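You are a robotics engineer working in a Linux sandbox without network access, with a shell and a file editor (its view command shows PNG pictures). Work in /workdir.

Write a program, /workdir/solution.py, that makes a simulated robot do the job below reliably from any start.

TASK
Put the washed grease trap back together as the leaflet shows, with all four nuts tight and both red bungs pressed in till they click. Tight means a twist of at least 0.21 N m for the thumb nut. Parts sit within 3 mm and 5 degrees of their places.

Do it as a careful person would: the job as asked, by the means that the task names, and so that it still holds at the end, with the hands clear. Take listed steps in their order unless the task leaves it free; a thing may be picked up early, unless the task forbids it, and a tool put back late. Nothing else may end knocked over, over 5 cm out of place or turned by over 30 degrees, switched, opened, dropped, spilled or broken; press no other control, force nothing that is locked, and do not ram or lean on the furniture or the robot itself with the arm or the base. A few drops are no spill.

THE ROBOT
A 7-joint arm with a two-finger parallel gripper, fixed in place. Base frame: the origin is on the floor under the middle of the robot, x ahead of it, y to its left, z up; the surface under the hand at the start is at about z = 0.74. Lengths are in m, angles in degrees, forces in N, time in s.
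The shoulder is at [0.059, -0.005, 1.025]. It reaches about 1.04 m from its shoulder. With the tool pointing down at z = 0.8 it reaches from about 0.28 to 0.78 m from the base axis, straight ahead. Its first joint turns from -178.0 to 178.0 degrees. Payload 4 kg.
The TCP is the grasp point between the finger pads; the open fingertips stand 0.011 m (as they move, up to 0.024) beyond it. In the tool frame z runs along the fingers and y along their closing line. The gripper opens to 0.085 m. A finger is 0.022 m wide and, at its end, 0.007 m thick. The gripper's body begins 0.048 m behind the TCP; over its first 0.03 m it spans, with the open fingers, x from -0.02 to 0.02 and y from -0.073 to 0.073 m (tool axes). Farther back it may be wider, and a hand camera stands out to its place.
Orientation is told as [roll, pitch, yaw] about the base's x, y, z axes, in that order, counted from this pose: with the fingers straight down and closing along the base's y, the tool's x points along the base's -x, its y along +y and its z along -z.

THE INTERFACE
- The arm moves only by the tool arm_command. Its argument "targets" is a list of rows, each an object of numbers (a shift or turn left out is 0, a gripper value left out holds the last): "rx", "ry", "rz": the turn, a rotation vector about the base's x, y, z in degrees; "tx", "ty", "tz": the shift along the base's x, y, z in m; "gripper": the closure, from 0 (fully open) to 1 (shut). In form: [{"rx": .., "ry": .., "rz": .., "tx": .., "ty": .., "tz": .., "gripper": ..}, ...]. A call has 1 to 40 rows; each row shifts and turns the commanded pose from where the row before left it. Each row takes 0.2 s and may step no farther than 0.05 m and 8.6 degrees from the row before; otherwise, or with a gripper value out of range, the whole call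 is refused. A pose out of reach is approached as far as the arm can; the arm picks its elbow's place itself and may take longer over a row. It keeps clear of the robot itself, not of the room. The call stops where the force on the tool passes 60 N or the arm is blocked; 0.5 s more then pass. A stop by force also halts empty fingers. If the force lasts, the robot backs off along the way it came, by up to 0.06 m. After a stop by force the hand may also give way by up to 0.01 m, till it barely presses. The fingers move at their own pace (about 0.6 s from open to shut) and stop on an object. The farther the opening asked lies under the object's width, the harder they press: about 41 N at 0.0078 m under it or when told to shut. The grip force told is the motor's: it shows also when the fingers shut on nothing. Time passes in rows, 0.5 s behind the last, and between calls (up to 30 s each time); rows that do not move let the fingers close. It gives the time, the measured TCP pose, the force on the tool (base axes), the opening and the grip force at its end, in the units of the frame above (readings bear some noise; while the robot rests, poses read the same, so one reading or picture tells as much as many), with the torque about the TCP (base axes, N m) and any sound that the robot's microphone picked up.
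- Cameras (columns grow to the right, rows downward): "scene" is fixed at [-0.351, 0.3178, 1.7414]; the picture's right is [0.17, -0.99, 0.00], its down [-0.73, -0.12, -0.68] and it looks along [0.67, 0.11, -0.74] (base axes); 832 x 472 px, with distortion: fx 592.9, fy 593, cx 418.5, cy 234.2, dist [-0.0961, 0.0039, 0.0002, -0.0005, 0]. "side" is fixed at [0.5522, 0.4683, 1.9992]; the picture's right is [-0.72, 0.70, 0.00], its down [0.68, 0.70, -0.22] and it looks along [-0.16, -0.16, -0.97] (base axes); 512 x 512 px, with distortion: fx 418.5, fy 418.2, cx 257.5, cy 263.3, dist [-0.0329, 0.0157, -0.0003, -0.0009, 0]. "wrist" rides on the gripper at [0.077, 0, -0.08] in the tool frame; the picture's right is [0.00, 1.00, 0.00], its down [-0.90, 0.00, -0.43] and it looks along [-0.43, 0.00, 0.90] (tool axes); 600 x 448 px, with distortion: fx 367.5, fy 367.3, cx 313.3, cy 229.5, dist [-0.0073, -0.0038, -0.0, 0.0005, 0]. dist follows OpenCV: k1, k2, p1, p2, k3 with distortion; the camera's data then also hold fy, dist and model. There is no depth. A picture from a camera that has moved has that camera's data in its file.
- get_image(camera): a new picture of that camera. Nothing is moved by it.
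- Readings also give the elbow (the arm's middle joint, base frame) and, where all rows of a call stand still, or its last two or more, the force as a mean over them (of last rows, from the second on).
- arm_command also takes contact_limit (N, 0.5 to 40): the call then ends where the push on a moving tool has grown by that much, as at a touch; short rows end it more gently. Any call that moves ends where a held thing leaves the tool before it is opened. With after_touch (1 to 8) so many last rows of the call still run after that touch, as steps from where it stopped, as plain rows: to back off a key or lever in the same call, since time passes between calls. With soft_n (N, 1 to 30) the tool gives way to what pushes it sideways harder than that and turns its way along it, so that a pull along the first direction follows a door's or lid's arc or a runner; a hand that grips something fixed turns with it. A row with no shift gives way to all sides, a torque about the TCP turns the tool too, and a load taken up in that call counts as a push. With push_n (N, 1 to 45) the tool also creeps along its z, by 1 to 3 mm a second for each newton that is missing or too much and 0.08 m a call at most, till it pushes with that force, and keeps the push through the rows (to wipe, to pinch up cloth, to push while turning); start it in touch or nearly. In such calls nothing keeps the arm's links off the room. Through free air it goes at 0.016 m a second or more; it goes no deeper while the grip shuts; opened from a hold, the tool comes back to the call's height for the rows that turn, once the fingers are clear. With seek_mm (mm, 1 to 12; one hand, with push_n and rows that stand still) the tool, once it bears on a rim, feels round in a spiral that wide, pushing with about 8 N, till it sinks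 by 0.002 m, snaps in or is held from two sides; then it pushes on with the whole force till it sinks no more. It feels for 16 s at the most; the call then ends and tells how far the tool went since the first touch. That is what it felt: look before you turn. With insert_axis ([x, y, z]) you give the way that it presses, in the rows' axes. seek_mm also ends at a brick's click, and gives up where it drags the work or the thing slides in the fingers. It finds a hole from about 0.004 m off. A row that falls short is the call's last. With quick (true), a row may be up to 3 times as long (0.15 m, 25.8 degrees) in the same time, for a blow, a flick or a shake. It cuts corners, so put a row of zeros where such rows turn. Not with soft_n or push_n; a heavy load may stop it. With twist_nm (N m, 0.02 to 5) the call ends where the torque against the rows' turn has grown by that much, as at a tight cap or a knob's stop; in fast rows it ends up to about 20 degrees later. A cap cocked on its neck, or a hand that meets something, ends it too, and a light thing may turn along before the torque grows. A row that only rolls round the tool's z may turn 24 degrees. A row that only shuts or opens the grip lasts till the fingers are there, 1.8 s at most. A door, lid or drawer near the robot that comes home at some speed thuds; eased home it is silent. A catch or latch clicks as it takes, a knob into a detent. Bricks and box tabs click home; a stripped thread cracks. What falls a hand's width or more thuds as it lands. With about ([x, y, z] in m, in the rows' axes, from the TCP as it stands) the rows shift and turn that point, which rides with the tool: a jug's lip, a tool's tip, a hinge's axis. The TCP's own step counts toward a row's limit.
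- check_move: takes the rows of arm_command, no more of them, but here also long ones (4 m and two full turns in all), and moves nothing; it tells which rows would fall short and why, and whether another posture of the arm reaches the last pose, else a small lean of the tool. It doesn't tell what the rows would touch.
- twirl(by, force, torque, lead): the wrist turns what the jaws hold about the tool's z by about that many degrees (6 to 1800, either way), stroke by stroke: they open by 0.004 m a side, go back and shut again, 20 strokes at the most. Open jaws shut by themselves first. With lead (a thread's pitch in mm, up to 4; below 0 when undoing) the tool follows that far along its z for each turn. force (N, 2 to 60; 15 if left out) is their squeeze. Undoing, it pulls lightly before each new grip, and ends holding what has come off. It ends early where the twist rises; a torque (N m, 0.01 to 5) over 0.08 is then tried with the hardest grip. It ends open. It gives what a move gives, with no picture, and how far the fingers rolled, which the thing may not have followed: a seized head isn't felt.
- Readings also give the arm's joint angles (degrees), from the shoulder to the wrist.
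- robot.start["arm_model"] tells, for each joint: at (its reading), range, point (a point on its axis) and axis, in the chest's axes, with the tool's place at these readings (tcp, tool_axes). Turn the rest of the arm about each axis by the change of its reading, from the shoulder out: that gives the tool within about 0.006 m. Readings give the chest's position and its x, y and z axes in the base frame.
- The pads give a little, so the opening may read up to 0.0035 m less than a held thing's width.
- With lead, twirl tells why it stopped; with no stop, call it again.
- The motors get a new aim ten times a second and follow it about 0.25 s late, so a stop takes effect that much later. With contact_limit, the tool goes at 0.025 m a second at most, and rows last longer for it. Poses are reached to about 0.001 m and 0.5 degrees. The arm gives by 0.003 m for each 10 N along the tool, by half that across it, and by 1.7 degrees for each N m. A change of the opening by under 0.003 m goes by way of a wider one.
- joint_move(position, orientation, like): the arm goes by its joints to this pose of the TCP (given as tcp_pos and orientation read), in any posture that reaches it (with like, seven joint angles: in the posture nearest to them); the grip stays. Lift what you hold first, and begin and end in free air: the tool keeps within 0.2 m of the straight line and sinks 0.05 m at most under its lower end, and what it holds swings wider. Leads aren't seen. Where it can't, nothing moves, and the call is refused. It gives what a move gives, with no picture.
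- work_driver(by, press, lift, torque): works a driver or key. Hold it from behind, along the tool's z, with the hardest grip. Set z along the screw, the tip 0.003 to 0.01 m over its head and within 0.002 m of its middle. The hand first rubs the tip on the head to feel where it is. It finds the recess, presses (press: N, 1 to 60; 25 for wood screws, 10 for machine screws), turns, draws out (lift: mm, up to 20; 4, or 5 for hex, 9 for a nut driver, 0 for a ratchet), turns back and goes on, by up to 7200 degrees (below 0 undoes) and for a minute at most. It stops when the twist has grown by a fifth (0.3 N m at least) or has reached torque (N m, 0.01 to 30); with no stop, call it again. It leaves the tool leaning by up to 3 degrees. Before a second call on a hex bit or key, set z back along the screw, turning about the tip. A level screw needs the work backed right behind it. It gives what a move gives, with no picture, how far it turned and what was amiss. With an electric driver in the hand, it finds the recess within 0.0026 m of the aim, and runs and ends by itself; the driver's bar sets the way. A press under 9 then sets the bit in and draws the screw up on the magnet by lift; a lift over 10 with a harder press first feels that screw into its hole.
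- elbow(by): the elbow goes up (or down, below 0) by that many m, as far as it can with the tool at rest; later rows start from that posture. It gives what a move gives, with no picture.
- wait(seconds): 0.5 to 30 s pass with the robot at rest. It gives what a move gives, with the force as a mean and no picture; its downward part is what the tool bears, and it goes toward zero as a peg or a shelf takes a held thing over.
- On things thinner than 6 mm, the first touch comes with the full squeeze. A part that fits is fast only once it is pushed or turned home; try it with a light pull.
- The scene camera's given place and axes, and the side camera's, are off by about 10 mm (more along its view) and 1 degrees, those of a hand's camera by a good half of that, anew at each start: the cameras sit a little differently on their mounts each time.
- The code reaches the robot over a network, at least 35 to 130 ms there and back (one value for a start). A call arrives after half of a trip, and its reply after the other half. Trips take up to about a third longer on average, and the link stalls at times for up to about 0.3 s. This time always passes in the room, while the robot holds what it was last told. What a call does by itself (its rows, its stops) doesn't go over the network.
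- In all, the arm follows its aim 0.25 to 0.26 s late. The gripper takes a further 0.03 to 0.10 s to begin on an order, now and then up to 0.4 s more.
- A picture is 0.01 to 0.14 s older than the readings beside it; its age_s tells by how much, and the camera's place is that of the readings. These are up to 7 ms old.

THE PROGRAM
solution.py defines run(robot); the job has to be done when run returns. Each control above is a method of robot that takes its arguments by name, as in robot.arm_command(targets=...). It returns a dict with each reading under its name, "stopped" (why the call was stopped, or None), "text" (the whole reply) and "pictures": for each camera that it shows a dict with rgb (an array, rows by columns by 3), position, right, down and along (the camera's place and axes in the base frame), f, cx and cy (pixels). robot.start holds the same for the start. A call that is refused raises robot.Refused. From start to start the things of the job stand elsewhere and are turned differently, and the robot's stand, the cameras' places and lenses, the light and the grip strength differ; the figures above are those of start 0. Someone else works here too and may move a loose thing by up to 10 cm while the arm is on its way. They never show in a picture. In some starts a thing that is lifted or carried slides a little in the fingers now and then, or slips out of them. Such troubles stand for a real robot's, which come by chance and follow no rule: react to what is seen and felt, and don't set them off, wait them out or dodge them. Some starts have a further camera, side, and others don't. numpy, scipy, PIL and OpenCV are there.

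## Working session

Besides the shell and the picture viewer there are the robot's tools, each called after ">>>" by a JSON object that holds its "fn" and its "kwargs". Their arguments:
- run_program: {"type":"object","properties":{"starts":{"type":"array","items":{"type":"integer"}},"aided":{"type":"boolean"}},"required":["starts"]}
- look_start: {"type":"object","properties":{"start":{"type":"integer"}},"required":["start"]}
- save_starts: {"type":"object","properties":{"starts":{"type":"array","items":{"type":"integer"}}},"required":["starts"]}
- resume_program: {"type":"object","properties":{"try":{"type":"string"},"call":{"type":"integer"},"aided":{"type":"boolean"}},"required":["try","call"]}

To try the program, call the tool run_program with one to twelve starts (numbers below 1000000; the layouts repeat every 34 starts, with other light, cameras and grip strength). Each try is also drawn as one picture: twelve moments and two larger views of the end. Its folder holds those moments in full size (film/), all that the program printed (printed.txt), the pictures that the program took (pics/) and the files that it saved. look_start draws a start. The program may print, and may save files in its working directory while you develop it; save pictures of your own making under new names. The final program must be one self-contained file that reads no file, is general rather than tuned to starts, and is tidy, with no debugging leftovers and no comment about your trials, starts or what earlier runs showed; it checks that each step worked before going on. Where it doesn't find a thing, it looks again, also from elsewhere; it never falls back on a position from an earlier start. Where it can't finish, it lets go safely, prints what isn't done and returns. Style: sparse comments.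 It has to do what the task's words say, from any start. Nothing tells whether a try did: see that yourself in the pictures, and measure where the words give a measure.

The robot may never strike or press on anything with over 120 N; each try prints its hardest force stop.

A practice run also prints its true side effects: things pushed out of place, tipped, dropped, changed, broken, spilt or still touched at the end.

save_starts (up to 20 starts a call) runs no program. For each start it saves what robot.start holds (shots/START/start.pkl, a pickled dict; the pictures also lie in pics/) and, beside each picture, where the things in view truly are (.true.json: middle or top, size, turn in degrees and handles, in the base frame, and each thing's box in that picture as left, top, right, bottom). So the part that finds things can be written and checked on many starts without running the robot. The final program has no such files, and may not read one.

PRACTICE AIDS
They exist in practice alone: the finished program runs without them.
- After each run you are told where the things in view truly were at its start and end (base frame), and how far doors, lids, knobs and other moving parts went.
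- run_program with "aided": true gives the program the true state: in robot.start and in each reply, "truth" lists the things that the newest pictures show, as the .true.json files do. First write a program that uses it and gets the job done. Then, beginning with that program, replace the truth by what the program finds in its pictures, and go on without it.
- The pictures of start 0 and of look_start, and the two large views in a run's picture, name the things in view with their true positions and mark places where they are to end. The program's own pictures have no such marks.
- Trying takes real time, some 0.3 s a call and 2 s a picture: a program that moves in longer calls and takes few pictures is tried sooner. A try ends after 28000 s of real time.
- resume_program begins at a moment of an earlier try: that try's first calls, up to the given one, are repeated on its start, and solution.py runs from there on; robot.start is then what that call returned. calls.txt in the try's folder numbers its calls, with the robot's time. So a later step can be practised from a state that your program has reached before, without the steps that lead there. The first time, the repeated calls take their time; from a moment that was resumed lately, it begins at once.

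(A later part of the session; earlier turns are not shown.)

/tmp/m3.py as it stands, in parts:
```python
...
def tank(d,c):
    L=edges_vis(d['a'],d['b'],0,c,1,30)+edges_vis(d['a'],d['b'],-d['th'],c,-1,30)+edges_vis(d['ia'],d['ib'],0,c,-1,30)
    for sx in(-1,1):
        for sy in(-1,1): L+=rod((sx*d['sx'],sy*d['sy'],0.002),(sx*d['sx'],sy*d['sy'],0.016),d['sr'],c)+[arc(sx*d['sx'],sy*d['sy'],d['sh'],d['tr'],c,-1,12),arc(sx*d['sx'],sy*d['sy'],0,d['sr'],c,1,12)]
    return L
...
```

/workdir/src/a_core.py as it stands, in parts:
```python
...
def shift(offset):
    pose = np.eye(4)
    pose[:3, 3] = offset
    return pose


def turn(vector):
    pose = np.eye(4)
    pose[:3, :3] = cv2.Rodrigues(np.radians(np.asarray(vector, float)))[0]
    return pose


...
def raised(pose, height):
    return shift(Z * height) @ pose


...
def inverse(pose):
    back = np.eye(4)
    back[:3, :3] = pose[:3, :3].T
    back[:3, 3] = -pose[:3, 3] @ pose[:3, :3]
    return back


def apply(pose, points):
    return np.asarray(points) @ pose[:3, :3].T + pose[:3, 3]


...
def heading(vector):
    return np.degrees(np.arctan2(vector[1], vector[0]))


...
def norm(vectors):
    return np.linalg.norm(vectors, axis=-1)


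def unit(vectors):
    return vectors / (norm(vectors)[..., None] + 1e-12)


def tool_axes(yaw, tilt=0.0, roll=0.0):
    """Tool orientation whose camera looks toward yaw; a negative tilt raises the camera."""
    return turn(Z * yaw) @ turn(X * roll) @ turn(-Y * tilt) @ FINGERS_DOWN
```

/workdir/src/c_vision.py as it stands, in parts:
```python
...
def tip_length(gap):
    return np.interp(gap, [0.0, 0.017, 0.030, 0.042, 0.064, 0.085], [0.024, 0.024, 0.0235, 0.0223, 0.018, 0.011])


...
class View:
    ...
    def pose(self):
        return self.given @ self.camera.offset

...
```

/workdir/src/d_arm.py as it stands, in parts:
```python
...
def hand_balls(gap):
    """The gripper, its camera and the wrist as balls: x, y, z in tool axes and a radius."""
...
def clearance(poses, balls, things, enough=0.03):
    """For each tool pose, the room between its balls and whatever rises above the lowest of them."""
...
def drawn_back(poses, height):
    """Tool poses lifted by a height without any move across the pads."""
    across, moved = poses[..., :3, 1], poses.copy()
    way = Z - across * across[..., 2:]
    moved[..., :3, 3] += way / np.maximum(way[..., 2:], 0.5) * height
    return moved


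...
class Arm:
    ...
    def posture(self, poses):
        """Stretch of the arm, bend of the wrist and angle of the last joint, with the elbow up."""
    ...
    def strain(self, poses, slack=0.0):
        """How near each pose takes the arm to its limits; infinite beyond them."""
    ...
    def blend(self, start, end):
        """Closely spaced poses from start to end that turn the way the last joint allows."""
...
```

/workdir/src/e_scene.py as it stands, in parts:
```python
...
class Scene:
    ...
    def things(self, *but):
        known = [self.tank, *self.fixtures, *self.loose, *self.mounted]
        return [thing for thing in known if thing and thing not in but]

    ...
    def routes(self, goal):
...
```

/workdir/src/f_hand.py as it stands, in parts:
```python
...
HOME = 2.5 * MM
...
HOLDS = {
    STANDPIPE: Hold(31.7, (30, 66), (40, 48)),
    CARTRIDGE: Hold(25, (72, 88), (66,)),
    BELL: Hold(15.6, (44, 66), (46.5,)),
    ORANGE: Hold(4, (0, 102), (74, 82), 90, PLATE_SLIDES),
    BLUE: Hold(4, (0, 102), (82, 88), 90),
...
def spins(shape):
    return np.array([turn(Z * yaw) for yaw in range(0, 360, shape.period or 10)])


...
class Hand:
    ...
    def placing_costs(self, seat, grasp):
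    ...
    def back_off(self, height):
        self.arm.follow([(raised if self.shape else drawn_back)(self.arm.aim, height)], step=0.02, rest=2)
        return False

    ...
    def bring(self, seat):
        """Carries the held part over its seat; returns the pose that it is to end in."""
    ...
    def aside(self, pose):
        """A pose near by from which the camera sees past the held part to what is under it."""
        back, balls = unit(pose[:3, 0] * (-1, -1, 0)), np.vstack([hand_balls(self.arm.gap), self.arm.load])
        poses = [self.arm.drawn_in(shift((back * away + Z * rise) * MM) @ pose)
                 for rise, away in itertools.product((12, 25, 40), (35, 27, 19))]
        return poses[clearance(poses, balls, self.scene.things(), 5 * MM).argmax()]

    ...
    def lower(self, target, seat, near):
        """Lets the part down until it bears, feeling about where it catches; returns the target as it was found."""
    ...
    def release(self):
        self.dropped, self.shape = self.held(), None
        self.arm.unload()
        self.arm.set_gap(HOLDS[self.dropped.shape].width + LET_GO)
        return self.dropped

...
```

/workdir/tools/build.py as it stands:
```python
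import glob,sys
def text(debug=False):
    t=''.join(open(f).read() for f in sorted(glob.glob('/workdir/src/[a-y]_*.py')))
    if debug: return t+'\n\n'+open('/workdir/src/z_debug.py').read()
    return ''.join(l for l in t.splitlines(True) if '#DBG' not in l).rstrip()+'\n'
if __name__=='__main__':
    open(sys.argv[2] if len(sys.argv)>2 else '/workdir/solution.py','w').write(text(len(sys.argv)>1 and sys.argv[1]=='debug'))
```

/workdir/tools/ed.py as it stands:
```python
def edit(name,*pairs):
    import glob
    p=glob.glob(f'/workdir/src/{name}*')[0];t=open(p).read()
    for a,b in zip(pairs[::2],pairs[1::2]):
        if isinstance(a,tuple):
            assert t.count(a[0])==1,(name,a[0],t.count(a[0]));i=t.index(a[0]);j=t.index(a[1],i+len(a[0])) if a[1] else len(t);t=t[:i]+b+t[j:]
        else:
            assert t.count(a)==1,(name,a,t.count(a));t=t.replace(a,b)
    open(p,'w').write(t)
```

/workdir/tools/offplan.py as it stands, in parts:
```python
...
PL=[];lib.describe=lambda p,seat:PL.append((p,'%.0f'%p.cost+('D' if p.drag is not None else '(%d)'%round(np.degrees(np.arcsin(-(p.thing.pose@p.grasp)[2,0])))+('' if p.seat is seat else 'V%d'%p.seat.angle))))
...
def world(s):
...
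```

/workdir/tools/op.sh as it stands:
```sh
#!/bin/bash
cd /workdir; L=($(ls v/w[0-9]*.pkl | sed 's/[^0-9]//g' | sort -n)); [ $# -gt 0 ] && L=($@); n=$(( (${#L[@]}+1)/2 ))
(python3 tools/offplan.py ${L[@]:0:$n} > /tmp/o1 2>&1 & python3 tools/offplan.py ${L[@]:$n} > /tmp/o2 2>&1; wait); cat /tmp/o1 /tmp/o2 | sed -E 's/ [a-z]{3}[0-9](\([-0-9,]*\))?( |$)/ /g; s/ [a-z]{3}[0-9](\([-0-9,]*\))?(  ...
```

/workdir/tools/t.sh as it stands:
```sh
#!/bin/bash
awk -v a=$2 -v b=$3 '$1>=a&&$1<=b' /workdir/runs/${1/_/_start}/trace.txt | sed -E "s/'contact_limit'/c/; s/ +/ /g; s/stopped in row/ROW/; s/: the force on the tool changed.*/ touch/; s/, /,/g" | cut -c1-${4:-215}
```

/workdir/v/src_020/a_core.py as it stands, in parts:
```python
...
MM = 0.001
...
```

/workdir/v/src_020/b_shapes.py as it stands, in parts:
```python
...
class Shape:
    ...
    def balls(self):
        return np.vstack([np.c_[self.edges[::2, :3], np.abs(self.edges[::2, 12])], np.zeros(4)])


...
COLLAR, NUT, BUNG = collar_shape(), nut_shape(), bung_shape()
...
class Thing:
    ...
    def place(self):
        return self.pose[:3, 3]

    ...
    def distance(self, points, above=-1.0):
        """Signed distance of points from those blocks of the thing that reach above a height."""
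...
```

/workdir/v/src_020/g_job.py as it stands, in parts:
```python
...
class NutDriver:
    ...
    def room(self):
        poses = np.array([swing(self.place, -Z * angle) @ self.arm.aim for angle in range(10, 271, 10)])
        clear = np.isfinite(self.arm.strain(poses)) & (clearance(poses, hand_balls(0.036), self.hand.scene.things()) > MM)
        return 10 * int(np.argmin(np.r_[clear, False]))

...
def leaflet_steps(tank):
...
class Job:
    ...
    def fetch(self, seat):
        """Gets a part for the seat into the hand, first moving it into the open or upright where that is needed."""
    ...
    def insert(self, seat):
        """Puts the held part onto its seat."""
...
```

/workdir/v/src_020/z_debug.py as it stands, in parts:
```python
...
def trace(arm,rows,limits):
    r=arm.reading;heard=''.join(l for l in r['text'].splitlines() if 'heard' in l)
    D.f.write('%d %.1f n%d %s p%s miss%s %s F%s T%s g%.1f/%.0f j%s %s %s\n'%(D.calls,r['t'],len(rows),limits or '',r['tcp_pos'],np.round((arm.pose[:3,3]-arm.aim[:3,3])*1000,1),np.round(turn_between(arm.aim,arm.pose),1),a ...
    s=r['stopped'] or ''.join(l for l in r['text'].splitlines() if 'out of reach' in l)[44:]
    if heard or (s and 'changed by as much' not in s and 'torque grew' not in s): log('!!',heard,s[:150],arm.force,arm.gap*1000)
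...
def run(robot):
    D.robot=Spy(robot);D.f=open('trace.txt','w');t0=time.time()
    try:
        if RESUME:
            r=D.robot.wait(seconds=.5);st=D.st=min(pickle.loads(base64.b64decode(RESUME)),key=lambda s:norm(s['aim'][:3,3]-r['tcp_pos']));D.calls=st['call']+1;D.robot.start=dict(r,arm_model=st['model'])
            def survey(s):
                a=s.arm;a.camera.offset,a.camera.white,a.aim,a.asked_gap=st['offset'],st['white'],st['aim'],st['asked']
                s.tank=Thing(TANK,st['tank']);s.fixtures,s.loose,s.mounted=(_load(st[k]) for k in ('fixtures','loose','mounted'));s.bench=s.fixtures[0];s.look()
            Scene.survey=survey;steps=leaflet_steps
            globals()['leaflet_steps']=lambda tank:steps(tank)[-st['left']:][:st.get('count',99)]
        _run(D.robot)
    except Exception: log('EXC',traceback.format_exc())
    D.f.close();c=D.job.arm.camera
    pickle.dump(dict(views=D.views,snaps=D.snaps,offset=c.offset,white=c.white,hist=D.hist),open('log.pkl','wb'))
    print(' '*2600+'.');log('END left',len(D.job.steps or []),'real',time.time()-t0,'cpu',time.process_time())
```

```bash
cd /workdir && cat >> tools/offplan.py <<'E'
def why(pose,balls,things,lim=.003):
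    pts=apply(pose,balls[:,:3]);o=[]
    for t in things:
        d=t.distance(pts,(pts[:,2]-balls[:,3]).min())-balls[:,3]
        if d.min()<lim:o.append((t.shape.name,float(round(d.min()*1000,1)),np.round(balls[d.argmin()]*1000)))
    return o
E
cat > /tmp/a.py <<'E'
import sys;sys.path.insert(0,'/workdir/tools')
from offplan import *
r,j=world(5);a=j.arm;sc=j.scene;h=j.hand
for seat in leaflet_steps(sc.tank)[:15]:
    ts=[t for t in sc.loose if t.shape is seat.shape and norm(t.place[:2]-(.643,.508))>.01]
    sc.loose.remove(ts[0]);sc.mounted.append(Thing(seat.shape,seat.pose))
t=[t for t in sc.loose if t.shape is NUT][0];out=sc.tank.pose[:3,1]
for off in (0,3,6,9,11):
  best=[]
  for tilt in range(-24,1,2):
    end = X * 0.01 * np.sign(tilt) + Z * tip_length(0)
    P=shift(t.place+Z*.015+out*off*MM)@spins(BUNG)@tool_axes(0,tilt)@shift(-end)
    st=a.strain(P,.005);room=np.min([clearance(raised(P,z),hand_balls(0),sc.things(t)) for z in (0,.012,.03)],0);room[~np.isfinite(st)]=-1
    i=room.argmax();best.append((room[i].round(4),tilt,a.posture(P[i])[0].round(3),why(P[i],hand_balls(0),sc.things(t))))
  print(off,max(best,key=first))
r,j=world(6);a=j.arm;sc=j.scene;h=j.hand
for seat in leaflet_steps(sc.tank)[:12]:
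    r.width=HOLDS[seat.shape].width
    try: j.fetch(seat);print('f',end='');goal=h.bring(seat);h.lower(goal,seat,HOME);h.release();h.back_off(max(.07,seat.hover))
    except Failed as e:
        p=PL[-1][0];print(e,p.thing.place,h.shape,a.aim[:3,3],a.posture(a.aim))
        g=drawn_back(p.thing.pose@p.grasp,.06)
        if h.shape:
            ps,c=h.placing_costs(seat,inverse(h.grip));g=h.aside(raised(ps[c.argmin()],seat.hover))
        print(g[:3,3],a.posture(g));balls=np.vstack([hand_balls(p.opening),hand_balls(a.gap)])
        for corners in sc.routes(g):
            path=[pose for x,b in zip(corners,corners[1:]) if not np.allclose(x,b) for pose in (*a.blend(x,b),b)]
            bend=a.posture(np.array(path))[1];room=clearance(path,balls,sc.things());print(bend.min().round(),bend.max().round(),room.min().round(3),room[-1].round(3),room.argmin(),len(room),end=' | ')
    sc.mounted.append(Thing(seat.shape,seat.pose))
E
python3 /tmp/a.py
```

```text
0 (np.float64(-0.0097), -10, np.float64(0.729), [('tank', -5.9, array([-50.,  -8., -94.,  14.])), ('orange baffle', 1.3, array([-50.,  -8., -94.,  14.])), ('lid', -9.7, array([-50.,  -8., -94.,  14.]))])
3 (np.float64(-0.0097), -10, np.float64(0.734), [('tank', -9.1, array([-10.,  58., -76.,  13.])), ('orange baffle', 1.3, array([-50.,   8., -94.,  14.])), ('lid', -9.7, array([-50.,  -8., -94.,  14.]))])
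6 (np.float64(-0.0097), -10, np.float64(0.735), [('tank', -6.7, array([-50.,  -8., -94.,  14.])), ('orange baffle', 1.8, array([-50.,  -8., -94.,  14.])), ('lid', -9.7, array([-50.,  -8., -94.,  14.]))])
9 (np.float64(-0.0119), -18, np.float64(0.693), [('tank', -8.6, array([   0.,    0., -104.,   40.])), ('orange baffle', -6.8, array([-50.,  -8., -94.,  14.])), ('lid', -11.9, array([-50.,  -8., -94.,  14.]))])
11 (np.float64(-0.0119), -18, np.float64(0.695), [('tank', -7.2, array([-50.,  -8., -94.,  14.])), ('orange baffle', -6.8, array([-50.,  -8., -94.,  14.])), ('lid', -11.9, array([-50.,  -8., -94.,  14.]))])
fffffffffffthere is no clear way [0.382 0.383 0.745] None [0.456 0.392 0.953] (np.float64(0.6058827272979855), np.float64(72.40185673054093), np.float64(5.015494046161181))
[0.376 0.378 0.831] (np.float64(0.29789960994979914), np.float64(28.610932026582425), np.float64(3.481131673809287))
3.0 69.0 -0.003 0.03 16 25 | 3.0 69.0 0.011 0.03 18 28 | 4.0 69.0 0.024 0.03 25 29 | 5.0 69.0 0.025 0.03 27 30 | 5.0 77.0 0.024 0.03 32 36 | 5.0 85.0 0.025 0.03 36 39 | 6.0 96.0 0.025 0.03 40 44 | 6.0 113.0 0.025 0.03 46 50 | 6.0 128.0 0.025 0.03 52 56 | 6.0 70.0 0.009 0.03 5 36 | 6.0 70.0 0.02 0.03 12 36 | 6.0 71.0 0.025 0.03 34 37 | 5.0 77.0 0.024 0.03 39 43 | 5.0 85.0 0.025 0.03 43 46 | 6.0 96.0 0.025 0.03 47 51 | 6.0 113.0 0.025 0.03 53 57 | 6.0 135.0 0.025 0.03 58 62 | 
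```

```bash
cd /workdir && python3 - <<'E'
import sys;sys.path.insert(0,'tools')
from ed import edit
edit('d_','''        forearm = out * cosine - np.cross(out, unit(np.cross(Z, out))) * np.sqrt(1 - cosine ** 2)
        hinge = unit(np.cross(along, forearm))
        bend = np.arccos(np.clip((forearm * along).sum(-1), -1, 1))
''','''        left = unit(np.cross(Z, out))
        forearm = out * cosine - np.cross(out, left) * np.sqrt(1 - cosine ** 2)
        hinge = unit(np.cross(along, forearm))
        bend = np.arccos(np.clip((forearm * along).sum(-1), -1, 1)) * np.sign(0.3 - (hinge * left).sum(-1))
''')
E
cat > /tmp/a.py <<'E'
import sys;sys.path.insert(0,'/workdir/tools')
from offplan import *
r,j=world(5);a=j.arm;sc=j.scene;h=j.hand
for seat in leaflet_steps(sc.tank)[:12]:
    ts=[t for t in sc.loose if t.shape is seat.shape and norm(t.place[:2]-(.643,.508))>.01]
    sc.loose.remove(ts[0]);sc.mounted.append(Thing(seat.shape,seat.pose))
t=[t for t in sc.loose if t.shape is NUT and norm(t.place[:2]-(.643,.508))<.01][0];out=sc.tank.pose[:3,1]
print([(x.shape.name,np.round(apply(inverse(sc.tank.pose),x.place),2)[:2],round(heading((inverse(sc.tank.pose)@x.pose)[:,0]))) for x in sc.fixtures])
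S=np.array([turn(Z*y) for y in range(0,360,3)])
for off in (0,5,9):
  best=[]
  for tilt in range(-80,-20,4):
   for roll in (0,):
    end = X * 0.01 * np.sign(tilt) + Z * tip_length(0)
    P=shift(t.place+Z*.015+out*off*MM)@S@tool_axes(0,tilt,roll)@shift(-end)
    st=a.strain(P,.004);room=np.min([clearance(raised(P,z),hand_balls(0),sc.things(t)) for z in (0,.012)],0);room[~np.isfinite(st)]=-1
    i=room.argmax();best.append((room[i].round(4),tilt,roll,a.posture(P[i])[0].round(3),why(P[i],hand_balls(0),sc.things(t))))
  print(off,sorted(best,key=first)[-2:])
E
python3 /tmp/a.py; tools/op.sh 6 12
```

```text
[('bench', array([ 0.02, -0.29]), 89), ('leaflet', array([0.09, 0.23]), 109), ('tray', array([-0.33, -0.04]), -94), ('tray', array([-0.  , -0.17]), 179), ('tray', array([ 0.28, -0.09]), 90), ('tray', array([ 0.4 , -0.09]), -91)]
0 [(np.float64(-0.0153), -28, 0, np.float64(0.717), [('tank', -13.9, array([ -50.,    8., -107.,   14.])), ('orange baffle', -13.5, array([-10.,  58., -76.,  13.])), ('lid', -15.3, array([   0.,    0., -104.,   40.]))]), (np.float64(-0.0148), -72, 0, np.float64(0.729), [('tank', -14.6, array([-10., -58., -76.,  13.])), ('bench', -0.3, array([-50.,  -8., -94.,  14.])), ('tray', -0.2, array([ -50.,    8., -120.,   14.])), ('lid', -14.8, array([  60.,    0., -115.,   30.])), ('collar', -6.4, array([  60.,    0., -115.,   30.]))])]
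5 [(np.float64(-0.0147), -28, 0, np.float64(0.729), [('tank', -13.1, array([-10.,  46., -60.,  12.])), ('orange baffle', -12.7, array([-10.,  58., -76.,  13.])), ('lid', -14.7, array([-10.,  45., -90.,  16.]))]), (np.float64(-0.0137), -32, 0, np.float64(0.733), [('tank', -13.4, array([-10.,  46., -60.,  12.])), ('orange baffle', -10.1, array([ 10.,  58., -76.,  13.])), ('lid', -13.7, array([ 10.,  45., -90.,  16.]))])]
9 [(np.float64(-0.014), -32, 0, np.float64(0.728), [('tank', -14.0, array([-10.,  46., -60.,  12.])), ('orange baffle', -7.9, array([-10.,  46., -60.,  12.])), ('lid', -13.7, array([ 10.,  45., -90.,  16.]))]), (np.float64(-0.0139), -76, 0, np.float64(0.726), [('tank', -12.0, array([  60.,    0., -115.,   30.])), ('bench', -9.0, array([-50.,  -8., -94.,  14.])), ('tray', 0.8, array([ -50.,    8., -120.,   14.])), ('lid', -13.9, array([ 83.,   0., -88.,  28.])), ('collar', -3.1, array([  60.,    0., -115.,   30.]))])]
6: ora13(-8) lid7(2) col27(24) col18 col45(8) nut24(-32) nut24D>9(-8) t119 [731 107  24 162]
12: ora14(-16) lid9(-30) col21(-24) col15 col33D>14(-8) nut19(-24) nut11 t30 [731 111  26 167]
```

```bash
cd /workdir && for d in runs/020*; do echo $d $(grep -E ' grip 2[78]' $d/printed.txt | awk '{print $6}' | xargs) : $(grep 'NOTE tight' $d/printed.txt | awk '{print $6}' | xargs); done; awk '$1>=545 && $1<=587' runs/020_start16/printed.txt | cut -c1-120; tools/t.sh 020_16 560 587 | grep tw | sed -E 's/ p\[[^]]*\]//; s/j\[.*\]//'
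```

```text
runs/020_start10 31.8 37.5 38 32.9 : 0.3 0.3 0.26 0.3
runs/020_start12 32.6 39.5 33.5 33.5 : 0.3 0.3 0.3 0.3
runs/020_start14 27.7 29.1 30 27.9 : 0.3 0.3 0.3 0.3
runs/020_start15 30.5 25.1 26.4 26.9 : 0.3 0.3 0.3 0.3
runs/020_start16 20.5 20.2 20.5 21.1 : 0.235 0.26 0.22 0.26
runs/020_start17 35 31.4 29.4 30.4 : 0.3 0.3 0.3 0.3
runs/020_start19 32.1 33.4 34.1 31 : 0.3 0.3 0.3 0.3
runs/020_start24 32.9 28.2 27.3 27.5 : 0.26 0.3 0.3 0.3
runs/020_start29 30.6 26 26.5 25.3 : 0.235 0.3 0.3 0.3
runs/020_start6 :
runs/020_start7 22.3 19.2 19.5 19.5 : 0.26 0.26 0.26 0.26
runs/020_start9 :
545 v110 1101s stroke 0.14 240 False [-2.2 2.3 0.1] 27.9 0.000 <err 0.2 -0.7 0.7 t0>
549 v110 1111s stroke 0.18 16.7 True [0.3 -0.5 -0.5] 26.9 0.000 <err 0.2 -0.7 0.7 t0>
553 v110 1117s stroke 0.3 25.3 True [-1.5 0.8 0.1] 27 0.000 <err 0.2 -0.7 0.7 t0>
557 v110 1124s stroke 0.3 60 False [-3.1 1.2 -0.5] 27.3 0.000 <err 0.2 -0.7 0.7 t0>
561 v110 1132s stroke 0.26 26.5 True [-0.6 1.7 -0.7] 26.8 0.000 <err 0.2 -0.7 0.7 t0>
565 v110 1139s stroke 0.26 60 False [-3.9 1.1 0.2] 27.4 0.000 <err 0.2 -0.7 0.7 t0>
568 v111 1143s centre [-0.066 0.436 0.000] 0.76 <err 0.1 -0.3 0.7 t0>
575 v111 1154s stroke 0.235 60 False [-4.5 1.2 0.3] 27.1 0.000 <err 0.1 -0.3 0.7 t0>
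578 v112 1158s centre [-0.101 0.106 0.000] 0.779 <err 0.0 -0.2 0.7 t0>
581 v112 1162s stroke 0.22 28.9 True [-0.7 0.4 -0.4] 27.3 0.000 <err 0.0 -0.2 0.7 t0>
585 v112 1168s stroke 0.22 28.8 True [1.5 0.7 -0.3] 27.2 0.000 <err 0.0 -0.2 0.7 t0>
587 v112 1171s NOTE tight 0.22 1950
561 1131.6 n10 {'twist_nm': 0.26} miss[-0.4 0.4 -0.2] [ 0.1 -0.1 33.5] F[-0.6 1.7 -0.7] T[-0.03,-0.13,-0.05] g26.8/23  ROW 6: the torque grew by the amount asked; the co
565 1138.8 n10 {'twist_nm': 0.26} miss[-0.7 0.1 -0.5] [-0.1 0.6 0.2] F[-3.9 1.1 0.2] T[-0.05,0.03,0.21] g27.4/19  
575 1153.7 n10 {'twist_nm': 0.235} miss[-1.3 0.4 -1.2] [0.2 0.4 0.5] F[-4.5 1.2 0.3] T[0.09,0.04,0.22] g27.1/19  
581 1162.3 n10 {'twist_nm': 0.22} miss[-0.6 -0.3 -0.7] [ 0. 0.2 31.1] F[-0.7 0.4 -0.4] T[-0.09,-0.06,-0.02] g27.3/19  ROW 7: the torque grew by the amount asked; the comm
585 1168.3 n10 {'twist_nm': 0.22} miss[-0.1 0.7 -0.4] [ 0.1 -0. 31.2] F[ 1.5 0.7 -0.3] T[-0.09,-0.03,0.11] g27.2/19  ROW 7: the torque grew by the amount asked; the comma
```

```bash
cd /workdir && python3 - <<'E'
import re,glob,numpy as np
for f in sorted(glob.glob('/workdir/runs/020*/trace.txt')):
    L=open(f).read().splitlines();o=[];free=[]
    T=lambda l:float(re.search(r' T\[.*?, .*?, (.*?)\]',l).group(1))
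    for a,b,c in zip(L,L[1:],L[2:]):
        m=re.search(r"'twist_nm': ([\d.]+)",c)
        if m and float(m.group(1))>.2 and float(m.group(1))!=.25: o.append(T(b));free.append(T(a))
    if o: print(f.split('/')[3],len(o),'gripped mean %.3f sd %.3f min %.2f max %.2f'%(np.mean(o),np.std(o),min(o),max(o)),'| open mean %.3f sd %.3f'%(np.mean(free),np.std(free)))
E
```

```text
020_start10 10 gripped mean 0.018 sd 0.024 min -0.02 max 0.06 | open mean 0.006 sd 0.015
020_start12 8 gripped mean -0.001 sd 0.037 min -0.05 max 0.06 | open mean 0.004 sd 0.027
020_start14 8 gripped mean -0.008 sd 0.020 min -0.03 max 0.03 | open mean -0.001 sd 0.020
020_start15 8 gripped mean 0.005 sd 0.016 min -0.02 max 0.02 | open mean 0.005 sd 0.010
020_start16 20 gripped mean 0.012 sd 0.043 min -0.04 max 0.17 | open mean 0.002 sd 0.016
020_start17 8 gripped mean -0.016 sd 0.025 min -0.05 max 0.04 | open mean -0.005 sd 0.010
020_start19 8 gripped mean -0.011 sd 0.025 min -0.05 max 0.03 | open mean 0.011 sd 0.023
020_start24 9 gripped mean 0.021 sd 0.031 min -0.02 max 0.08 | open mean 0.004 sd 0.026
020_start29 18 gripped mean -0.001 sd 0.033 min -0.05 max 0.05 | open mean 0.002 sd 0.015
020_start7 15 gripped mean 0.009 sd 0.019 min -0.02 max 0.05 | open mean -0.004 sd 0.015
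```

```bash
cd /workdir && sed -i "s/print(' '\*2600+'.');log/print('.'*2600);log/" src/z_debug.py && python3 tools/build.py debug && python3 -c "import solution"
```

```text
(no output)
```

>>> {"fn": "run_program", "kwargs": {"starts": [20,21,23,25,27,28,30,31,32,33,6,9], "aided": true}}

```text
start 20: the program ran to its end; ended at 1790 s after 793 calls; force stops 0; side effects: none; picture: runs/021_start20/film.png
truly, at the start (base frame, m): grease trap tank middle [0.506, 0.301, 0.808], turned -45.0 degrees; strainer basket middle [0.596, -0.008, 0.794], turned 115.0 degrees; slotted black baffle middle [0.721, 0.11, 0.795], turned 45.0 degrees; blue weir baffle middle [0.687, 0.076, 0.795], turned 45.0 degrees; orange outlet baffle middle [0.755, 0.144, 0.795], turned 45.0 degrees; enzyme cartridge middle [0.877, -0.039, 0.784], turned 118.0 degrees; white standpipe middle [0.706, 0.265, 0.773], turned 39.0 degrees; grey trap bell middle [0.687, -0.087, 0.777], turned -47.0 degrees; grease trap lid middle [0.272, 0.687, 0.777], turned -36.0 degrees; nylon collar middle [0.337, 0.193, 0.748], turned 127.0 degrees; nylon collar middle [0.248, 0.329, 0.744], turned 0.0 degrees; nylon collar middle [0.424, 0.18, 0.748], turned -117.0 degrees; nylon collar middle [0.367, 0.09, 0.744], turned 120.0 degrees; thumb nut middle [0.359, 0.266, 0.751], turned 39.0 degrees; thumb nut middle [0.406, 0.136, 0.751], turned -101.0 degrees; thumb nut middle [0.41, 0.033, 0.747], turned 90.0 degrees
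truly, at the end (base frame, m): grease trap tank middle [0.506, 0.301, 0.808], turned -45.0 degrees; strainer basket middle [0.442, 0.363, 0.797], turned 135.0 degrees; slotted black baffle middle [0.473, 0.332, 0.798], turned 135.0 degrees; blue weir baffle middle [0.509, 0.298, 0.798], turned 135.0 degrees; orange outlet baffle middle [0.541, 0.265, 0.798], turned 135.0 degrees; enzyme cartridge middle [0.49, 0.316, 0.791], turned 88.0 degrees; white standpipe middle [0.569, 0.238, 0.78], turned -52.0 degrees; grey trap bell middle [0.569, 0.238, 0.812], turned -77.0 degrees; grease trap lid middle [0.505, 0.302, 0.878], turned -45.0 degrees; nylon collar middle [0.444, 0.441, 0.864], turned 137.0 degrees; nylon collar middle [0.366, 0.363, 0.864], turned -50.0 degrees; nylon collar middle [0.567, 0.16, 0.864], turned -35.0 degrees; nylon collar middle [0.645, 0.238, 0.864], turned 120.0 degrees; thumb nut middle [0.444, 0.441, 0.876], turned 177.0 degrees; thumb nut middle [0.366, 0.363, 0.876], turned -151.0 degrees; thumb nut middle [0.646, 0.238, 0.876], turned -29.0 degrees
...................................................................................................................................................................................................................................................................................................................................................................................................................................................................................................................................................................................................................................................................................................................................................................................................................................................................................................................................................................................................................................................................................................................................................................................................................................................................................................................................................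................................................................................................................................................................................................................................................................................................................................................................................................................................................................................................................................................................................................................................................................................................................................................................................................................................................................................................................................................................................................................................................................................................................................................................................................
793 v148 1790s END left 0 real 2.86e+03 cpu 577

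start 21: the program ran to its end; ended at 1428 s after 726 calls; force stops 0; side effects: none; picture: runs/021_start21/film.png
truly, at the start (base frame, m): grease trap tank middle [0.505, 0.449, 0.808], turned -21.0 degrees; strainer basket middle [0.595, 0.121, 0.794], turned 45.0 degrees; slotted black baffle middle [0.685, 0.216, 0.795], turned 45.0 degrees; blue weir baffle middle [0.652, 0.182, 0.795], turned 45.0 degrees; orange outlet baffle middle [0.719, 0.25, 0.795], turned 45.0 degrees; enzyme cartridge middle [0.82, 0.038, 0.784], turned -21.0 degrees; white standpipe middle [0.743, 0.108, 0.777], turned 172.0 degrees; grey trap bell middle [0.547, 0.047, 0.777], turned 51.0 degrees; grease trap lid middle [0.187, 0.714, 0.777], turned -37.0 degrees; nylon collar middle [0.31, 0.281, 0.748], turned -178.0 degrees; nylon collar middle [0.199, 0.305, 0.744], turned 150.0 degrees; nylon collar middle [0.394, 0.31, 0.748], turned -37.0 degrees; nylon collar middle [0.347, 0.32, 0.748], turned 175.0 degrees; thumb nut middle [0.306, 0.219, 0.747], turned 67.0 degrees; thumb nut middle [0.25, 0.263, 0.747], turned 167.0 degrees; thumb nut middle [0.413, 0.258, 0.751], turned -45.0 degrees
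truly, at the end (base frame, m): grease trap tank middle [0.505, 0.448, 0.808], turned -21.0 degrees; strainer basket middle [0.422, 0.482, 0.797], turned 159.0 degrees; slotted black baffle middle [0.463, 0.465, 0.798], turned 159.0 degrees; blue weir baffle middle [0.509, 0.446, 0.798], turned 159.0 degrees; orange outlet baffle middle [0.552, 0.431, 0.798], turned 159.0 degrees; enzyme cartridge middle [0.485, 0.456, 0.791], turned 3.0 degrees; white standpipe middle [0.589, 0.416, 0.78], turned -161.0 degrees; grey trap bell middle [0.588, 0.416, 0.812], turned 41.0 degrees; grease trap lid middle [0.505, 0.449, 0.878], turned 159.0 degrees; nylon collar middle [0.352, 0.449, 0.864], turned -176.0 degrees; nylon collar middle [0.618, 0.345, 0.864], turned 143.0 degrees; nylon collar middle [0.658, 0.447, 0.864], turned 12.0 degrees; nylon collar middle [0.393, 0.551, 0.864], turned -171.0 degrees; thumb nut middle [0.619, 0.345, 0.876], turned -58.0 degrees; thumb nut middle [0.392, 0.551, 0.876], turned 76.0 degrees; thumb nut middle [0.352, 0.449, 0.876], turned -140.0 degrees
..................................................................................................................................................................................................................................................................................................................................................................................................................................................................................................................................................................................................................................................................................................................................................................................................................................................................................................................................................................................................................................................................................................................................................................................................................................................................................................................................................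................................................................................................................................................................................................................................................................................................................................................................................................................................................................................................................................................................................................................................................................................................................................................................................................................................................................................................................................................................................................................................................................................................................................................................................................
726 v143 1428s END left 0 real 1.85e+03 cpu 63.4

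start 23: the program ran to its end; ended at 1349 s after 682 calls; force stops 0; side effects: none; picture: runs/021_start23/film.png
truly, at the start (base frame, m): grease trap tank middle [0.489, 0.494, 0.808], turned -51.0 degrees; strainer basket middle [0.525, 0.122, 0.794], turned 45.0 degrees; slotted black baffle middle [0.615, 0.216, 0.795], turned 45.0 degrees; blue weir baffle middle [0.581, 0.182, 0.795], turned 45.0 degrees; orange outlet baffle middle [0.649, 0.25, 0.795], turned 45.0 degrees; enzyme cartridge middle [0.615, -0.074, 0.784], turned -156.0 degrees; white standpipe middle [0.752, 0.039, 0.773], turned -147.0 degrees; grey trap bell middle [0.823, 0.106, 0.773], turned 29.0 degrees; grease trap lid middle [0.059, 0.643, 0.777], turned -54.0 degrees; nylon collar middle [0.3, 0.143, 0.744], turned 35.0 degrees; nylon collar middle [0.365, 0.389, 0.744], turned -62.0 degrees; nylon collar middle [0.334, 0.107, 0.744], turned -19.0 degrees; nylon collar middle [0.424, 0.371, 0.744], turned -4.0 degrees; thumb nut middle [0.25, 0.364, 0.751], turned 18.0 degrees; thumb nut middle [0.287, 0.334, 0.751], turned -43.0 degrees; thumb nut middle [0.69, 0.382, 0.747], turned -73.0 degrees
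truly, at the end (base frame, m): grease trap tank middle [0.489, 0.495, 0.808], turned -51.0 degrees; strainer basket middle [0.433, 0.563, 0.797], turned 129.0 degrees; slotted black baffle middle [0.461, 0.53, 0.798], turned 129.0 degrees; blue weir baffle middle [0.492, 0.492, 0.798], turned 129.0 degrees; orange outlet baffle middle [0.522, 0.456, 0.798], turned 129.0 degrees; enzyme cartridge middle [0.476, 0.51, 0.791], turned -141.0 degrees; white standpipe middle [0.546, 0.425, 0.78], turned 138.0 degrees; grey trap bell middle [0.546, 0.425, 0.812], turned 24.0 degrees; grease trap lid middle [0.49, 0.494, 0.878], turned -51.0 degrees; nylon collar middle [0.538, 0.349, 0.864], turned 39.0 degrees; nylon collar middle [0.357, 0.571, 0.864], turned 77.0 degrees; nylon collar middle [0.441, 0.64, 0.864], turned -115.0 degrees; nylon collar middle [0.622, 0.419, 0.864], turned -39.0 degrees; thumb nut middle [0.356, 0.57, 0.876], turned -26.0 degrees; thumb nut middle [0.622, 0.419, 0.876], turned -151.0 degrees; thumb nut middle [0.441, 0.64, 0.876], turned 148.0 degrees
.......................................................................................................................................................................................................................................................................................................................................................................................................................................................................................................................................................................................................................................................................................................................................................................................................................................................................................................................................................................................................................................................................................................................................................................................................................................................................................................................................................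...........................................................................................................................................................................................................................................................................................................................................................................................................................................................................................................................................................................................................................................................................................................................................................................................................................................................................................................................................................................................................................................................................................................................................................................................
682 v133 1349s END left 0 real 1.76e+03 cpu 58.9

start 25: the program ran to its end; ended at 1671 s after 981 calls; force stops 0; side effects: none; picture: runs/021_start25/film.png
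truly, at the start (base frame, m): grease trap tank middle [0.488, 0.485, 0.808], turned -40.0 degrees; strainer basket middle [0.595, 0.192, 0.794], turned 45.0 degrees; slotted black baffle middle [0.685, 0.286, 0.795], turned 45.0 degrees; blue weir baffle middle [0.652, 0.253, 0.795], turned 45.0 degrees; orange outlet baffle middle [0.719, 0.32, 0.795], turned 45.0 degrees; enzyme cartridge middle [0.752, 0.171, 0.788], turned 128.0 degrees; white standpipe middle [0.501, 0.187, 0.777], turned -87.0 degrees; grey trap bell middle [0.894, 0.167, 0.773], turned 85.0 degrees; grease trap lid middle [0.146, 0.744, 0.777], turned 70.0 degrees; nylon collar middle [0.436, 0.221, 0.748], turned -9.0 degrees; nylon collar middle [0.364, 0.303, 0.748], turned 179.0 degrees; nylon collar middle [0.303, 0.444, 0.748], turned 3.0 degrees; nylon collar middle [0.427, 0.146, 0.744], turned -154.0 degrees; thumb nut middle [0.329, 0.413, 0.751], turned -45.0 degrees; thumb nut middle [0.355, 0.368, 0.751], turned 53.0 degrees; thumb nut middle [0.441, 0.312, 0.751], turned -18.0 degrees
truly, at the end (base frame, m): grease trap tank middle [0.487, 0.485, 0.808], turned -40.0 degrees; strainer basket middle [0.418, 0.541, 0.797], turned 140.0 degrees; slotted black baffle middle [0.452, 0.514, 0.798], turned 140.0 degrees; blue weir baffle middle [0.49, 0.482, 0.798], turned 140.0 degrees; orange outlet baffle middle [0.525, 0.452, 0.798], turned 140.0 degrees; enzyme cartridge middle [0.471, 0.498, 0.791], turned 137.0 degrees; white standpipe middle [0.556, 0.428, 0.78], turned -162.0 degrees; grey trap bell middle [0.557, 0.428, 0.812], turned 80.0 degrees; grease trap lid middle [0.488, 0.485, 0.878], turned 140.0 degrees; nylon collar middle [0.633, 0.436, 0.864], turned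 -91.0 degrees; nylon collar middle [0.413, 0.618, 0.864], turned -116.0 degrees; nylon collar middle [0.562, 0.352, 0.864], turned -112.0 degrees; nylon collar middle [0.342, 0.534, 0.864], turned -148.0 degrees; thumb nut middle [0.632, 0.436, 0.876], turned -128.0 degrees; thumb nut middle [0.342, 0.534, 0.876], turned -85.0 degrees; thumb nut middle [0.412, 0.619, 0.876], turned 147.0 degrees
................................................................................................................................................................................................................................................................................................................................................................................................................................................................................................................................................................................................................................................................................................................................................................................................................................................................................................................................................................................................................................................................................................................................................................................................................................................................................................................................................................................................................................................................................................................................................................................................................................................................................................................................................................................................................................................................................................................................................................................................................................................................................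..................................................................................................................................................................................................................................................................................................................................................................................................................................................................
981 v136 1671s END left 0 real 2.31e+03 cpu 64.8

start 27: the program ran to its end; ended at 1317 s after 658 calls; force stops 0; side effects: none; picture: runs/021_start27/film.png
truly, at the start (base frame, m): grease trap tank middle [0.4, 0.477, 0.808], turned -45.0 degrees; strainer basket middle [0.525, 0.192, 0.794], turned 45.0 degrees; slotted black baffle middle [0.615, 0.286, 0.795], turned 45.0 degrees; blue weir baffle middle [0.581, 0.253, 0.795], turned 45.0 degrees; orange outlet baffle middle [0.649, 0.32, 0.795], turned 45.0 degrees; enzyme cartridge middle [0.582, 0.063, 0.788], turned 173.0 degrees; white standpipe middle [0.597, 0.466, 0.773], turned 154.0 degrees; grey trap bell middle [0.707, 0.046, 0.773], turned 95.0 degrees; grease trap lid middle [0.196, 0.782, 0.777], turned 63.0 degrees; nylon collar middle [0.292, 0.212, 0.744], turned -29.0 degrees; nylon collar middle [0.274, 0.415, 0.748], turned 111.0 degrees; nylon collar middle [0.26, 0.25, 0.744], turned 76.0 degrees; nylon collar middle [0.22, 0.296, 0.744], turned 162.0 degrees; thumb nut middle [0.294, 0.306, 0.751], turned -97.0 degrees; thumb nut middle [0.3, 0.371, 0.751], turned -45.0 degrees; thumb nut middle [0.081, 0.47, 0.747], turned 23.0 degrees
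truly, at the end (base frame, m): grease trap tank middle [0.4, 0.477, 0.808], turned -45.0 degrees; strainer basket middle [0.337, 0.542, 0.797], turned 135.0 degrees; slotted black baffle middle [0.368, 0.51, 0.798], turned 135.0 degrees; blue weir baffle middle [0.403, 0.475, 0.798], turned 135.0 degrees; orange outlet baffle middle [0.436, 0.442, 0.798], turned 135.0 degrees; enzyme cartridge middle [0.384, 0.492, 0.791], turned -167.0 degrees; white standpipe middle [0.463, 0.414, 0.78], turned 92.0 degrees; grey trap bell middle [0.463, 0.414, 0.812], turned 124.0 degrees; grease trap lid middle [0.4, 0.477, 0.878], turned 135.0 degrees; nylon collar middle [0.462, 0.337, 0.864], turned -29.0 degrees; nylon collar middle [0.539, 0.415, 0.864], turned -19.0 degrees; nylon collar middle [0.338, 0.617, 0.864], turned 76.0 degrees; nylon collar middle [0.26, 0.539, 0.864], turned 162.0 degrees; thumb nut middle [0.539, 0.415, 0.876], turned 132.0 degrees; thumb nut middle [0.462, 0.337, 0.876], turned 140.0 degrees; thumb nut middle [0.26, 0.539, 0.876], turned -102.0 degrees
........................................................................................................................................................................................................................................................................................................................................................................................................................................................................................................................................................................................................................................................................................................................................................................................................................................................................................................................................................................................................................................................................................................................................................................................................................................................................................................................................................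..........................................................................................................................................................................................................................................................................................................................................................................................................................................................................................................................................................................................................................................................................................................................................................................................................................................................................................................................................................................................................................................................................................................................................................................................
658 v130 1317s END left 0 real 1.64e+03 cpu 61.9

start 28: the program ran to its end; ended at 1337 s after 663 calls; force stops 0; side effects: none; picture: runs/021_start28/film.png
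truly, at the start (base frame, m): grease trap tank middle [0.457, 0.402, 0.808], turned -36.0 degrees; strainer basket middle [0.571, 0.133, 0.794], turned 41.0 degrees; slotted black baffle middle [0.656, 0.197, 0.795], turned 46.0 degrees; blue weir baffle middle [0.623, 0.163, 0.795], turned 46.0 degrees; orange outlet baffle middle [0.689, 0.232, 0.795], turned 46.0 degrees; enzyme cartridge middle [0.624, 0.019, 0.788], turned 100.0 degrees; white standpipe middle [0.761, -0.034, 0.773], turned 150.0 degrees; grey trap bell middle [0.514, 0.06, 0.777], turned 119.0 degrees; grease trap lid middle [0.181, 0.655, 0.777], turned -45.0 degrees; nylon collar middle [0.387, 0.138, 0.748], turned 46.0 degrees; nylon collar middle [0.37, 0.235, 0.748], turned -151.0 degrees; nylon collar middle [0.162, 0.299, 0.744], turned -58.0 degrees; nylon collar middle [0.331, 0.127, 0.744], turned -80.0 degrees; thumb nut middle [0.293, 0.307, 0.751], turned -45.0 degrees; thumb nut middle [0.187, 0.26, 0.747], turned -96.0 degrees; thumb nut middle [0.31, 0.218, 0.751], turned 99.0 degrees
truly, at the end (base frame, m): grease trap tank middle [0.457, 0.402, 0.808], turned -36.0 degrees; strainer basket middle [0.385, 0.455, 0.797], turned 144.0 degrees; slotted black baffle middle [0.421, 0.429, 0.798], turned 144.0 degrees; blue weir baffle middle [0.461, 0.4, 0.798], turned 144.0 degrees; orange outlet baffle middle [0.498, 0.374, 0.798], turned 144.0 degrees; enzyme cartridge middle [0.44, 0.415, 0.791], turned 139.0 degrees; white standpipe middle [0.53, 0.35, 0.78], turned 99.0 degrees; grey trap bell middle [0.53, 0.35, 0.812], turned 78.0 degrees; grease trap lid middle [0.457, 0.403, 0.878], turned -36.0 degrees; nylon collar middle [0.374, 0.531, 0.864], turned 55.0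 degrees; nylon collar middle [0.309, 0.441, 0.864], turned -141.0 degrees; nylon collar middle [0.605, 0.363, 0.864], turned 0.0 degrees; nylon collar middle [0.541, 0.274, 0.864], turned -81.0 degrees; thumb nut middle [0.374, 0.531, 0.876], turned -88.0 degrees; thumb nut middle [0.541, 0.274, 0.876], turned 150.0 degrees; thumb nut middle [0.309, 0.442, 0.876], turned 15.0 degrees
............................................................................................................................................................................................................................................................................................................................................................................................................................................................................................................................................................................................................................................................................................................................................................................................................................................................................................................................................................................................................................................................................................................................................................................................................................................................................................................................................................................................................................................................................................................................................................................................................................................................................................................................................................................................................................................................................................................................................................................................................................................................................................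......................................................................................................................................................................................................................................................................................................................................................................................................................................................
663 v131 1337s END left 0 real 1.72e+03 cpu 58.8

start 30: the program ran to its end; ended at 1682 s after 1020 calls; force stops 0; side effects: none; picture: runs/021_start30/film.png
truly, at the start (base frame, m): grease trap tank middle [0.488, 0.492, 0.808], turned 133.0 degrees; strainer basket middle [0.56, 0.157, 0.794], turned 45.0 degrees; slotted black baffle middle [0.65, 0.251, 0.795], turned 45.0 degrees; blue weir baffle middle [0.617, 0.218, 0.795], turned 45.0 degrees; orange outlet baffle middle [0.684, 0.285, 0.795], turned 45.0 degrees; enzyme cartridge middle [0.66, 0.078, 0.788], turned 18.0 degrees; white standpipe middle [0.475, 0.136, 0.777], turned -72.0 degrees; grey trap bell middle [0.699, -0.037, 0.773], turned 88.0 degrees; grease trap lid middle [0.149, 0.69, 0.777], turned 132.0 degrees; nylon collar middle [0.229, 0.298, 0.744], turned -102.0 degrees; nylon collar middle [0.199, 0.406, 0.748], turned -136.0 degrees; nylon collar middle [0.136, 0.38, 0.744], turned 169.0 degrees; nylon collar middle [0.273, 0.513, 0.744], turned 125.0 degrees; thumb nut middle [0.381, 0.291, 0.751], turned -170.0 degrees; thumb nut middle [0.354, 0.221, 0.751], turned -133.0 degrees; thumb nut middle [0.468, 0.322, 0.747], turned -104.0 degrees
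truly, at the end (base frame, m): grease trap tank middle [0.488, 0.492, 0.808], turned 133.0 degrees; strainer basket middle [0.551, 0.426, 0.797], turned 133.0 degrees; slotted black baffle middle [0.519, 0.458, 0.798], turned 133.0 degrees; blue weir baffle middle [0.486, 0.495, 0.798], turned 133.0 degrees; orange outlet baffle middle [0.455, 0.529, 0.798], turned 133.0 degrees; enzyme cartridge middle [0.502, 0.476, 0.791], turned 26.0 degrees; white standpipe middle [0.426, 0.557, 0.78], turned 26.0 degrees; grey trap bell middle [0.427, 0.558, 0.812], turned 115.0 degrees; grease trap lid middle [0.488, 0.493, 0.878], turned 133.0 degrees; nylon collar middle [0.351, 0.559, 0.864], turned -102.0 degrees; nylon collar middle [0.546, 0.35, 0.864], turned 163.0 degrees; nylon collar middle [0.43, 0.634, 0.864], turned 17.0 degrees; nylon collar middle [0.626, 0.425, 0.864], turned 109.0 degrees; thumb nut middle [0.626, 0.425, 0.876], turned 83.0 degrees; thumb nut middle [0.431, 0.634, 0.876], turned 77.0 degrees; thumb nut middle [0.546, 0.35, 0.876], turned 31.0 degrees
.........................................................................................................................................................................................................................................................................................................................................................................................................................................................................................................................................................................................................................................................................................................................................................................................................................................................................................................................................................................................................................................................................................................................................................................................................................................................................................................................................................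........................................................................................................................................................................................................................................................................................................................................................................................................................................................................................................................................................................................................................................................................................................................................................................................................................................................................................................................................................................................................................................................................................................................................................................................
1020 v166 1682s END left 0 real 2.26e+03 cpu 68.6

start 31: the program ran to its end; ended at 1040 s after 490 calls; force stops 0; side effects: none; picture: runs/021_start31/film.png
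truly, at the start (base frame, m): grease trap tank middle [0.412, 0.51, 0.808], turned -145.0 degrees; strainer basket middle [0.49, 0.117, 0.794], turned -141.0 degrees; slotted black baffle middle [0.579, 0.251, 0.795], turned 45.0 degrees; blue weir baffle middle [0.546, 0.218, 0.795], turned 45.0 degrees; orange outlet baffle middle [0.613, 0.285, 0.795], turned 45.0 degrees; enzyme cartridge middle [0.603, 0.443, 0.784], turned -129.0 degrees; white standpipe middle [0.664, 0.353, 0.773], turned 159.0 degrees; grey trap bell middle [0.715, 0.044, 0.773], turned -41.0 degrees; grease trap lid middle [0.097, 0.767, 0.777], turned 7.0 degrees; nylon collar middle [0.093, 0.347, 0.744], turned 124.0 degrees; nylon collar middle [0.115, 0.404, 0.748], turned -95.0 degrees; nylon collar middle [0.254, 0.255, 0.748], turned 141.0 degrees; nylon collar middle [0.18, 0.28, 0.744], turned 37.0 degrees; thumb nut middle [0.222, 0.378, 0.751], turned -45.0 degrees; thumb nut middle [0.265, 0.335, 0.751], turned -45.0 degrees; thumb nut middle [0.298, 0.214, 0.751], turned -76.0 degrees
truly, at the end (base frame, m): grease trap tank middle [0.412, 0.51, 0.808], turned -145.0 degrees; strainer basket middle [0.469, 0.554, 0.873], turned 35.0 degrees; slotted black baffle middle [0.449, 0.536, 0.798], turned -145.0 degrees; blue weir baffle middle [0.409, 0.507, 0.798], turned 35.0 degrees; orange outlet baffle middle [0.372, 0.481, 0.798], turned 35.0 degrees; enzyme cartridge middle [0.429, 0.523, 0.791], turned -129.0 degrees; white standpipe middle [0.338, 0.459, 0.78], turned 160.0 degrees; grey trap bell middle [0.338, 0.459, 0.812], turned -100.0 degrees; grease trap lid middle [0.097, 0.767, 0.777], turned 7.0 degrees; nylon collar middle [0.093, 0.347, 0.744], turned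 124.0 degrees; nylon collar middle [0.115, 0.404, 0.748], turned -95.0 degrees; nylon collar middle [0.254, 0.255, 0.748], turned 141.0 degrees; nylon collar middle [0.18, 0.28, 0.744], turned 37.0 degrees; thumb nut middle [0.222, 0.378, 0.751], turned -45.0 degrees; thumb nut middle [0.265, 0.335, 0.751], turned -45.0 degrees; thumb nut middle [0.298, 0.214, 0.751], turned -76.0 degrees
.......................................................................................................................................................................................................................................................................................................................................................................................................................................................................................................................................................................................................................................................................................................................................................................................................................................................................................................................................................................................................................................................................................................................................................................................................................................................................................................................................................................................................................................................................................................................................................................................................................................................................................................................................................................................................................................................................................................................................................................................................................................................................................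...............................................................................................................................................................................................................................................................................................................................................................................................................................................................
490 v144 1040s END left 12 real 953 cpu 91.7

start 32: the program ran to its end; ended at 1403 s after 750 calls; force stops 0; side effects: none; picture: runs/021_start32/film.png
truly, at the start (base frame, m): grease trap tank middle [0.416, 0.473, 0.808], turned -47.0 degrees; strainer basket middle [0.499, 0.199, 0.794], turned -55.0 degrees; slotted black baffle middle [0.615, 0.286, 0.795], turned 45.0 degrees; blue weir baffle middle [0.581, 0.253, 0.795], turned 45.0 degrees; orange outlet baffle middle [0.649, 0.32, 0.795], turned 45.0 degrees; enzyme cartridge middle [0.896, 0.258, 0.784], turned 114.0 degrees; white standpipe middle [0.414, 0.108, 0.773], turned 110.0 degrees; grey trap bell middle [0.651, -0.017, 0.773], turned 103.0 degrees; grease trap lid middle [0.216, 0.826, 0.777], turned 70.0 degrees; nylon collar middle [0.057, 0.514, 0.744], turned 163.0 degrees; nylon collar middle [0.241, 0.279, 0.744], turned 153.0 degrees; nylon collar middle [0.318, 0.199, 0.744], turned -179.0 degrees; nylon collar middle [0.392, 0.299, 0.748], turned 130.0 degrees; thumb nut middle [0.267, 0.42, 0.751], turned -47.0 degrees; thumb nut middle [0.266, 0.35, 0.751], turned 150.0 degrees; thumb nut middle [0.651, 0.43, 0.747], turned 20.0 degrees
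truly, at the end (base frame, m): grease trap tank middle [0.415, 0.472, 0.808], turned -47.0 degrees; strainer basket middle [0.353, 0.539, 0.797], turned -47.0 degrees; slotted black baffle middle [0.382, 0.506, 0.798], turned 133.0 degrees; orange outlet baffle middle [0.449, 0.435, 0.798], turned 133.0 degrees; enzyme cartridge middle [0.401, 0.488, 0.791], turned -128.0 degrees; white standpipe middle [0.476, 0.407, 0.78], turned 53.0 degrees; grey trap bell middle [0.476, 0.407, 0.812], turned 135.0 degrees; grease trap lid middle [0.414, 0.471, 0.878], turned 133.0 degrees; nylon collar middle [0.277, 0.538, 0.864], turned 163.0 degrees; nylon collar middle [0.357, 0.614, 0.864], turned 159.0 degrees; nylon collar middle [0.473, 0.331, 0.864], turned -176.0 degrees; nylon collar middle [0.552, 0.406, 0.864], turned -132.0 degrees; thumb nut middle [0.473, 0.331, 0.876], turned 138.0 degrees; thumb nut middle [0.277, 0.539, 0.876], turned 43.0 degrees; thumb nut middle [0.553, 0.406, 0.876], turned -74.0 degrees; thumb nut middle [0.357, 0.614, 0.876], turned -68.0 degrees
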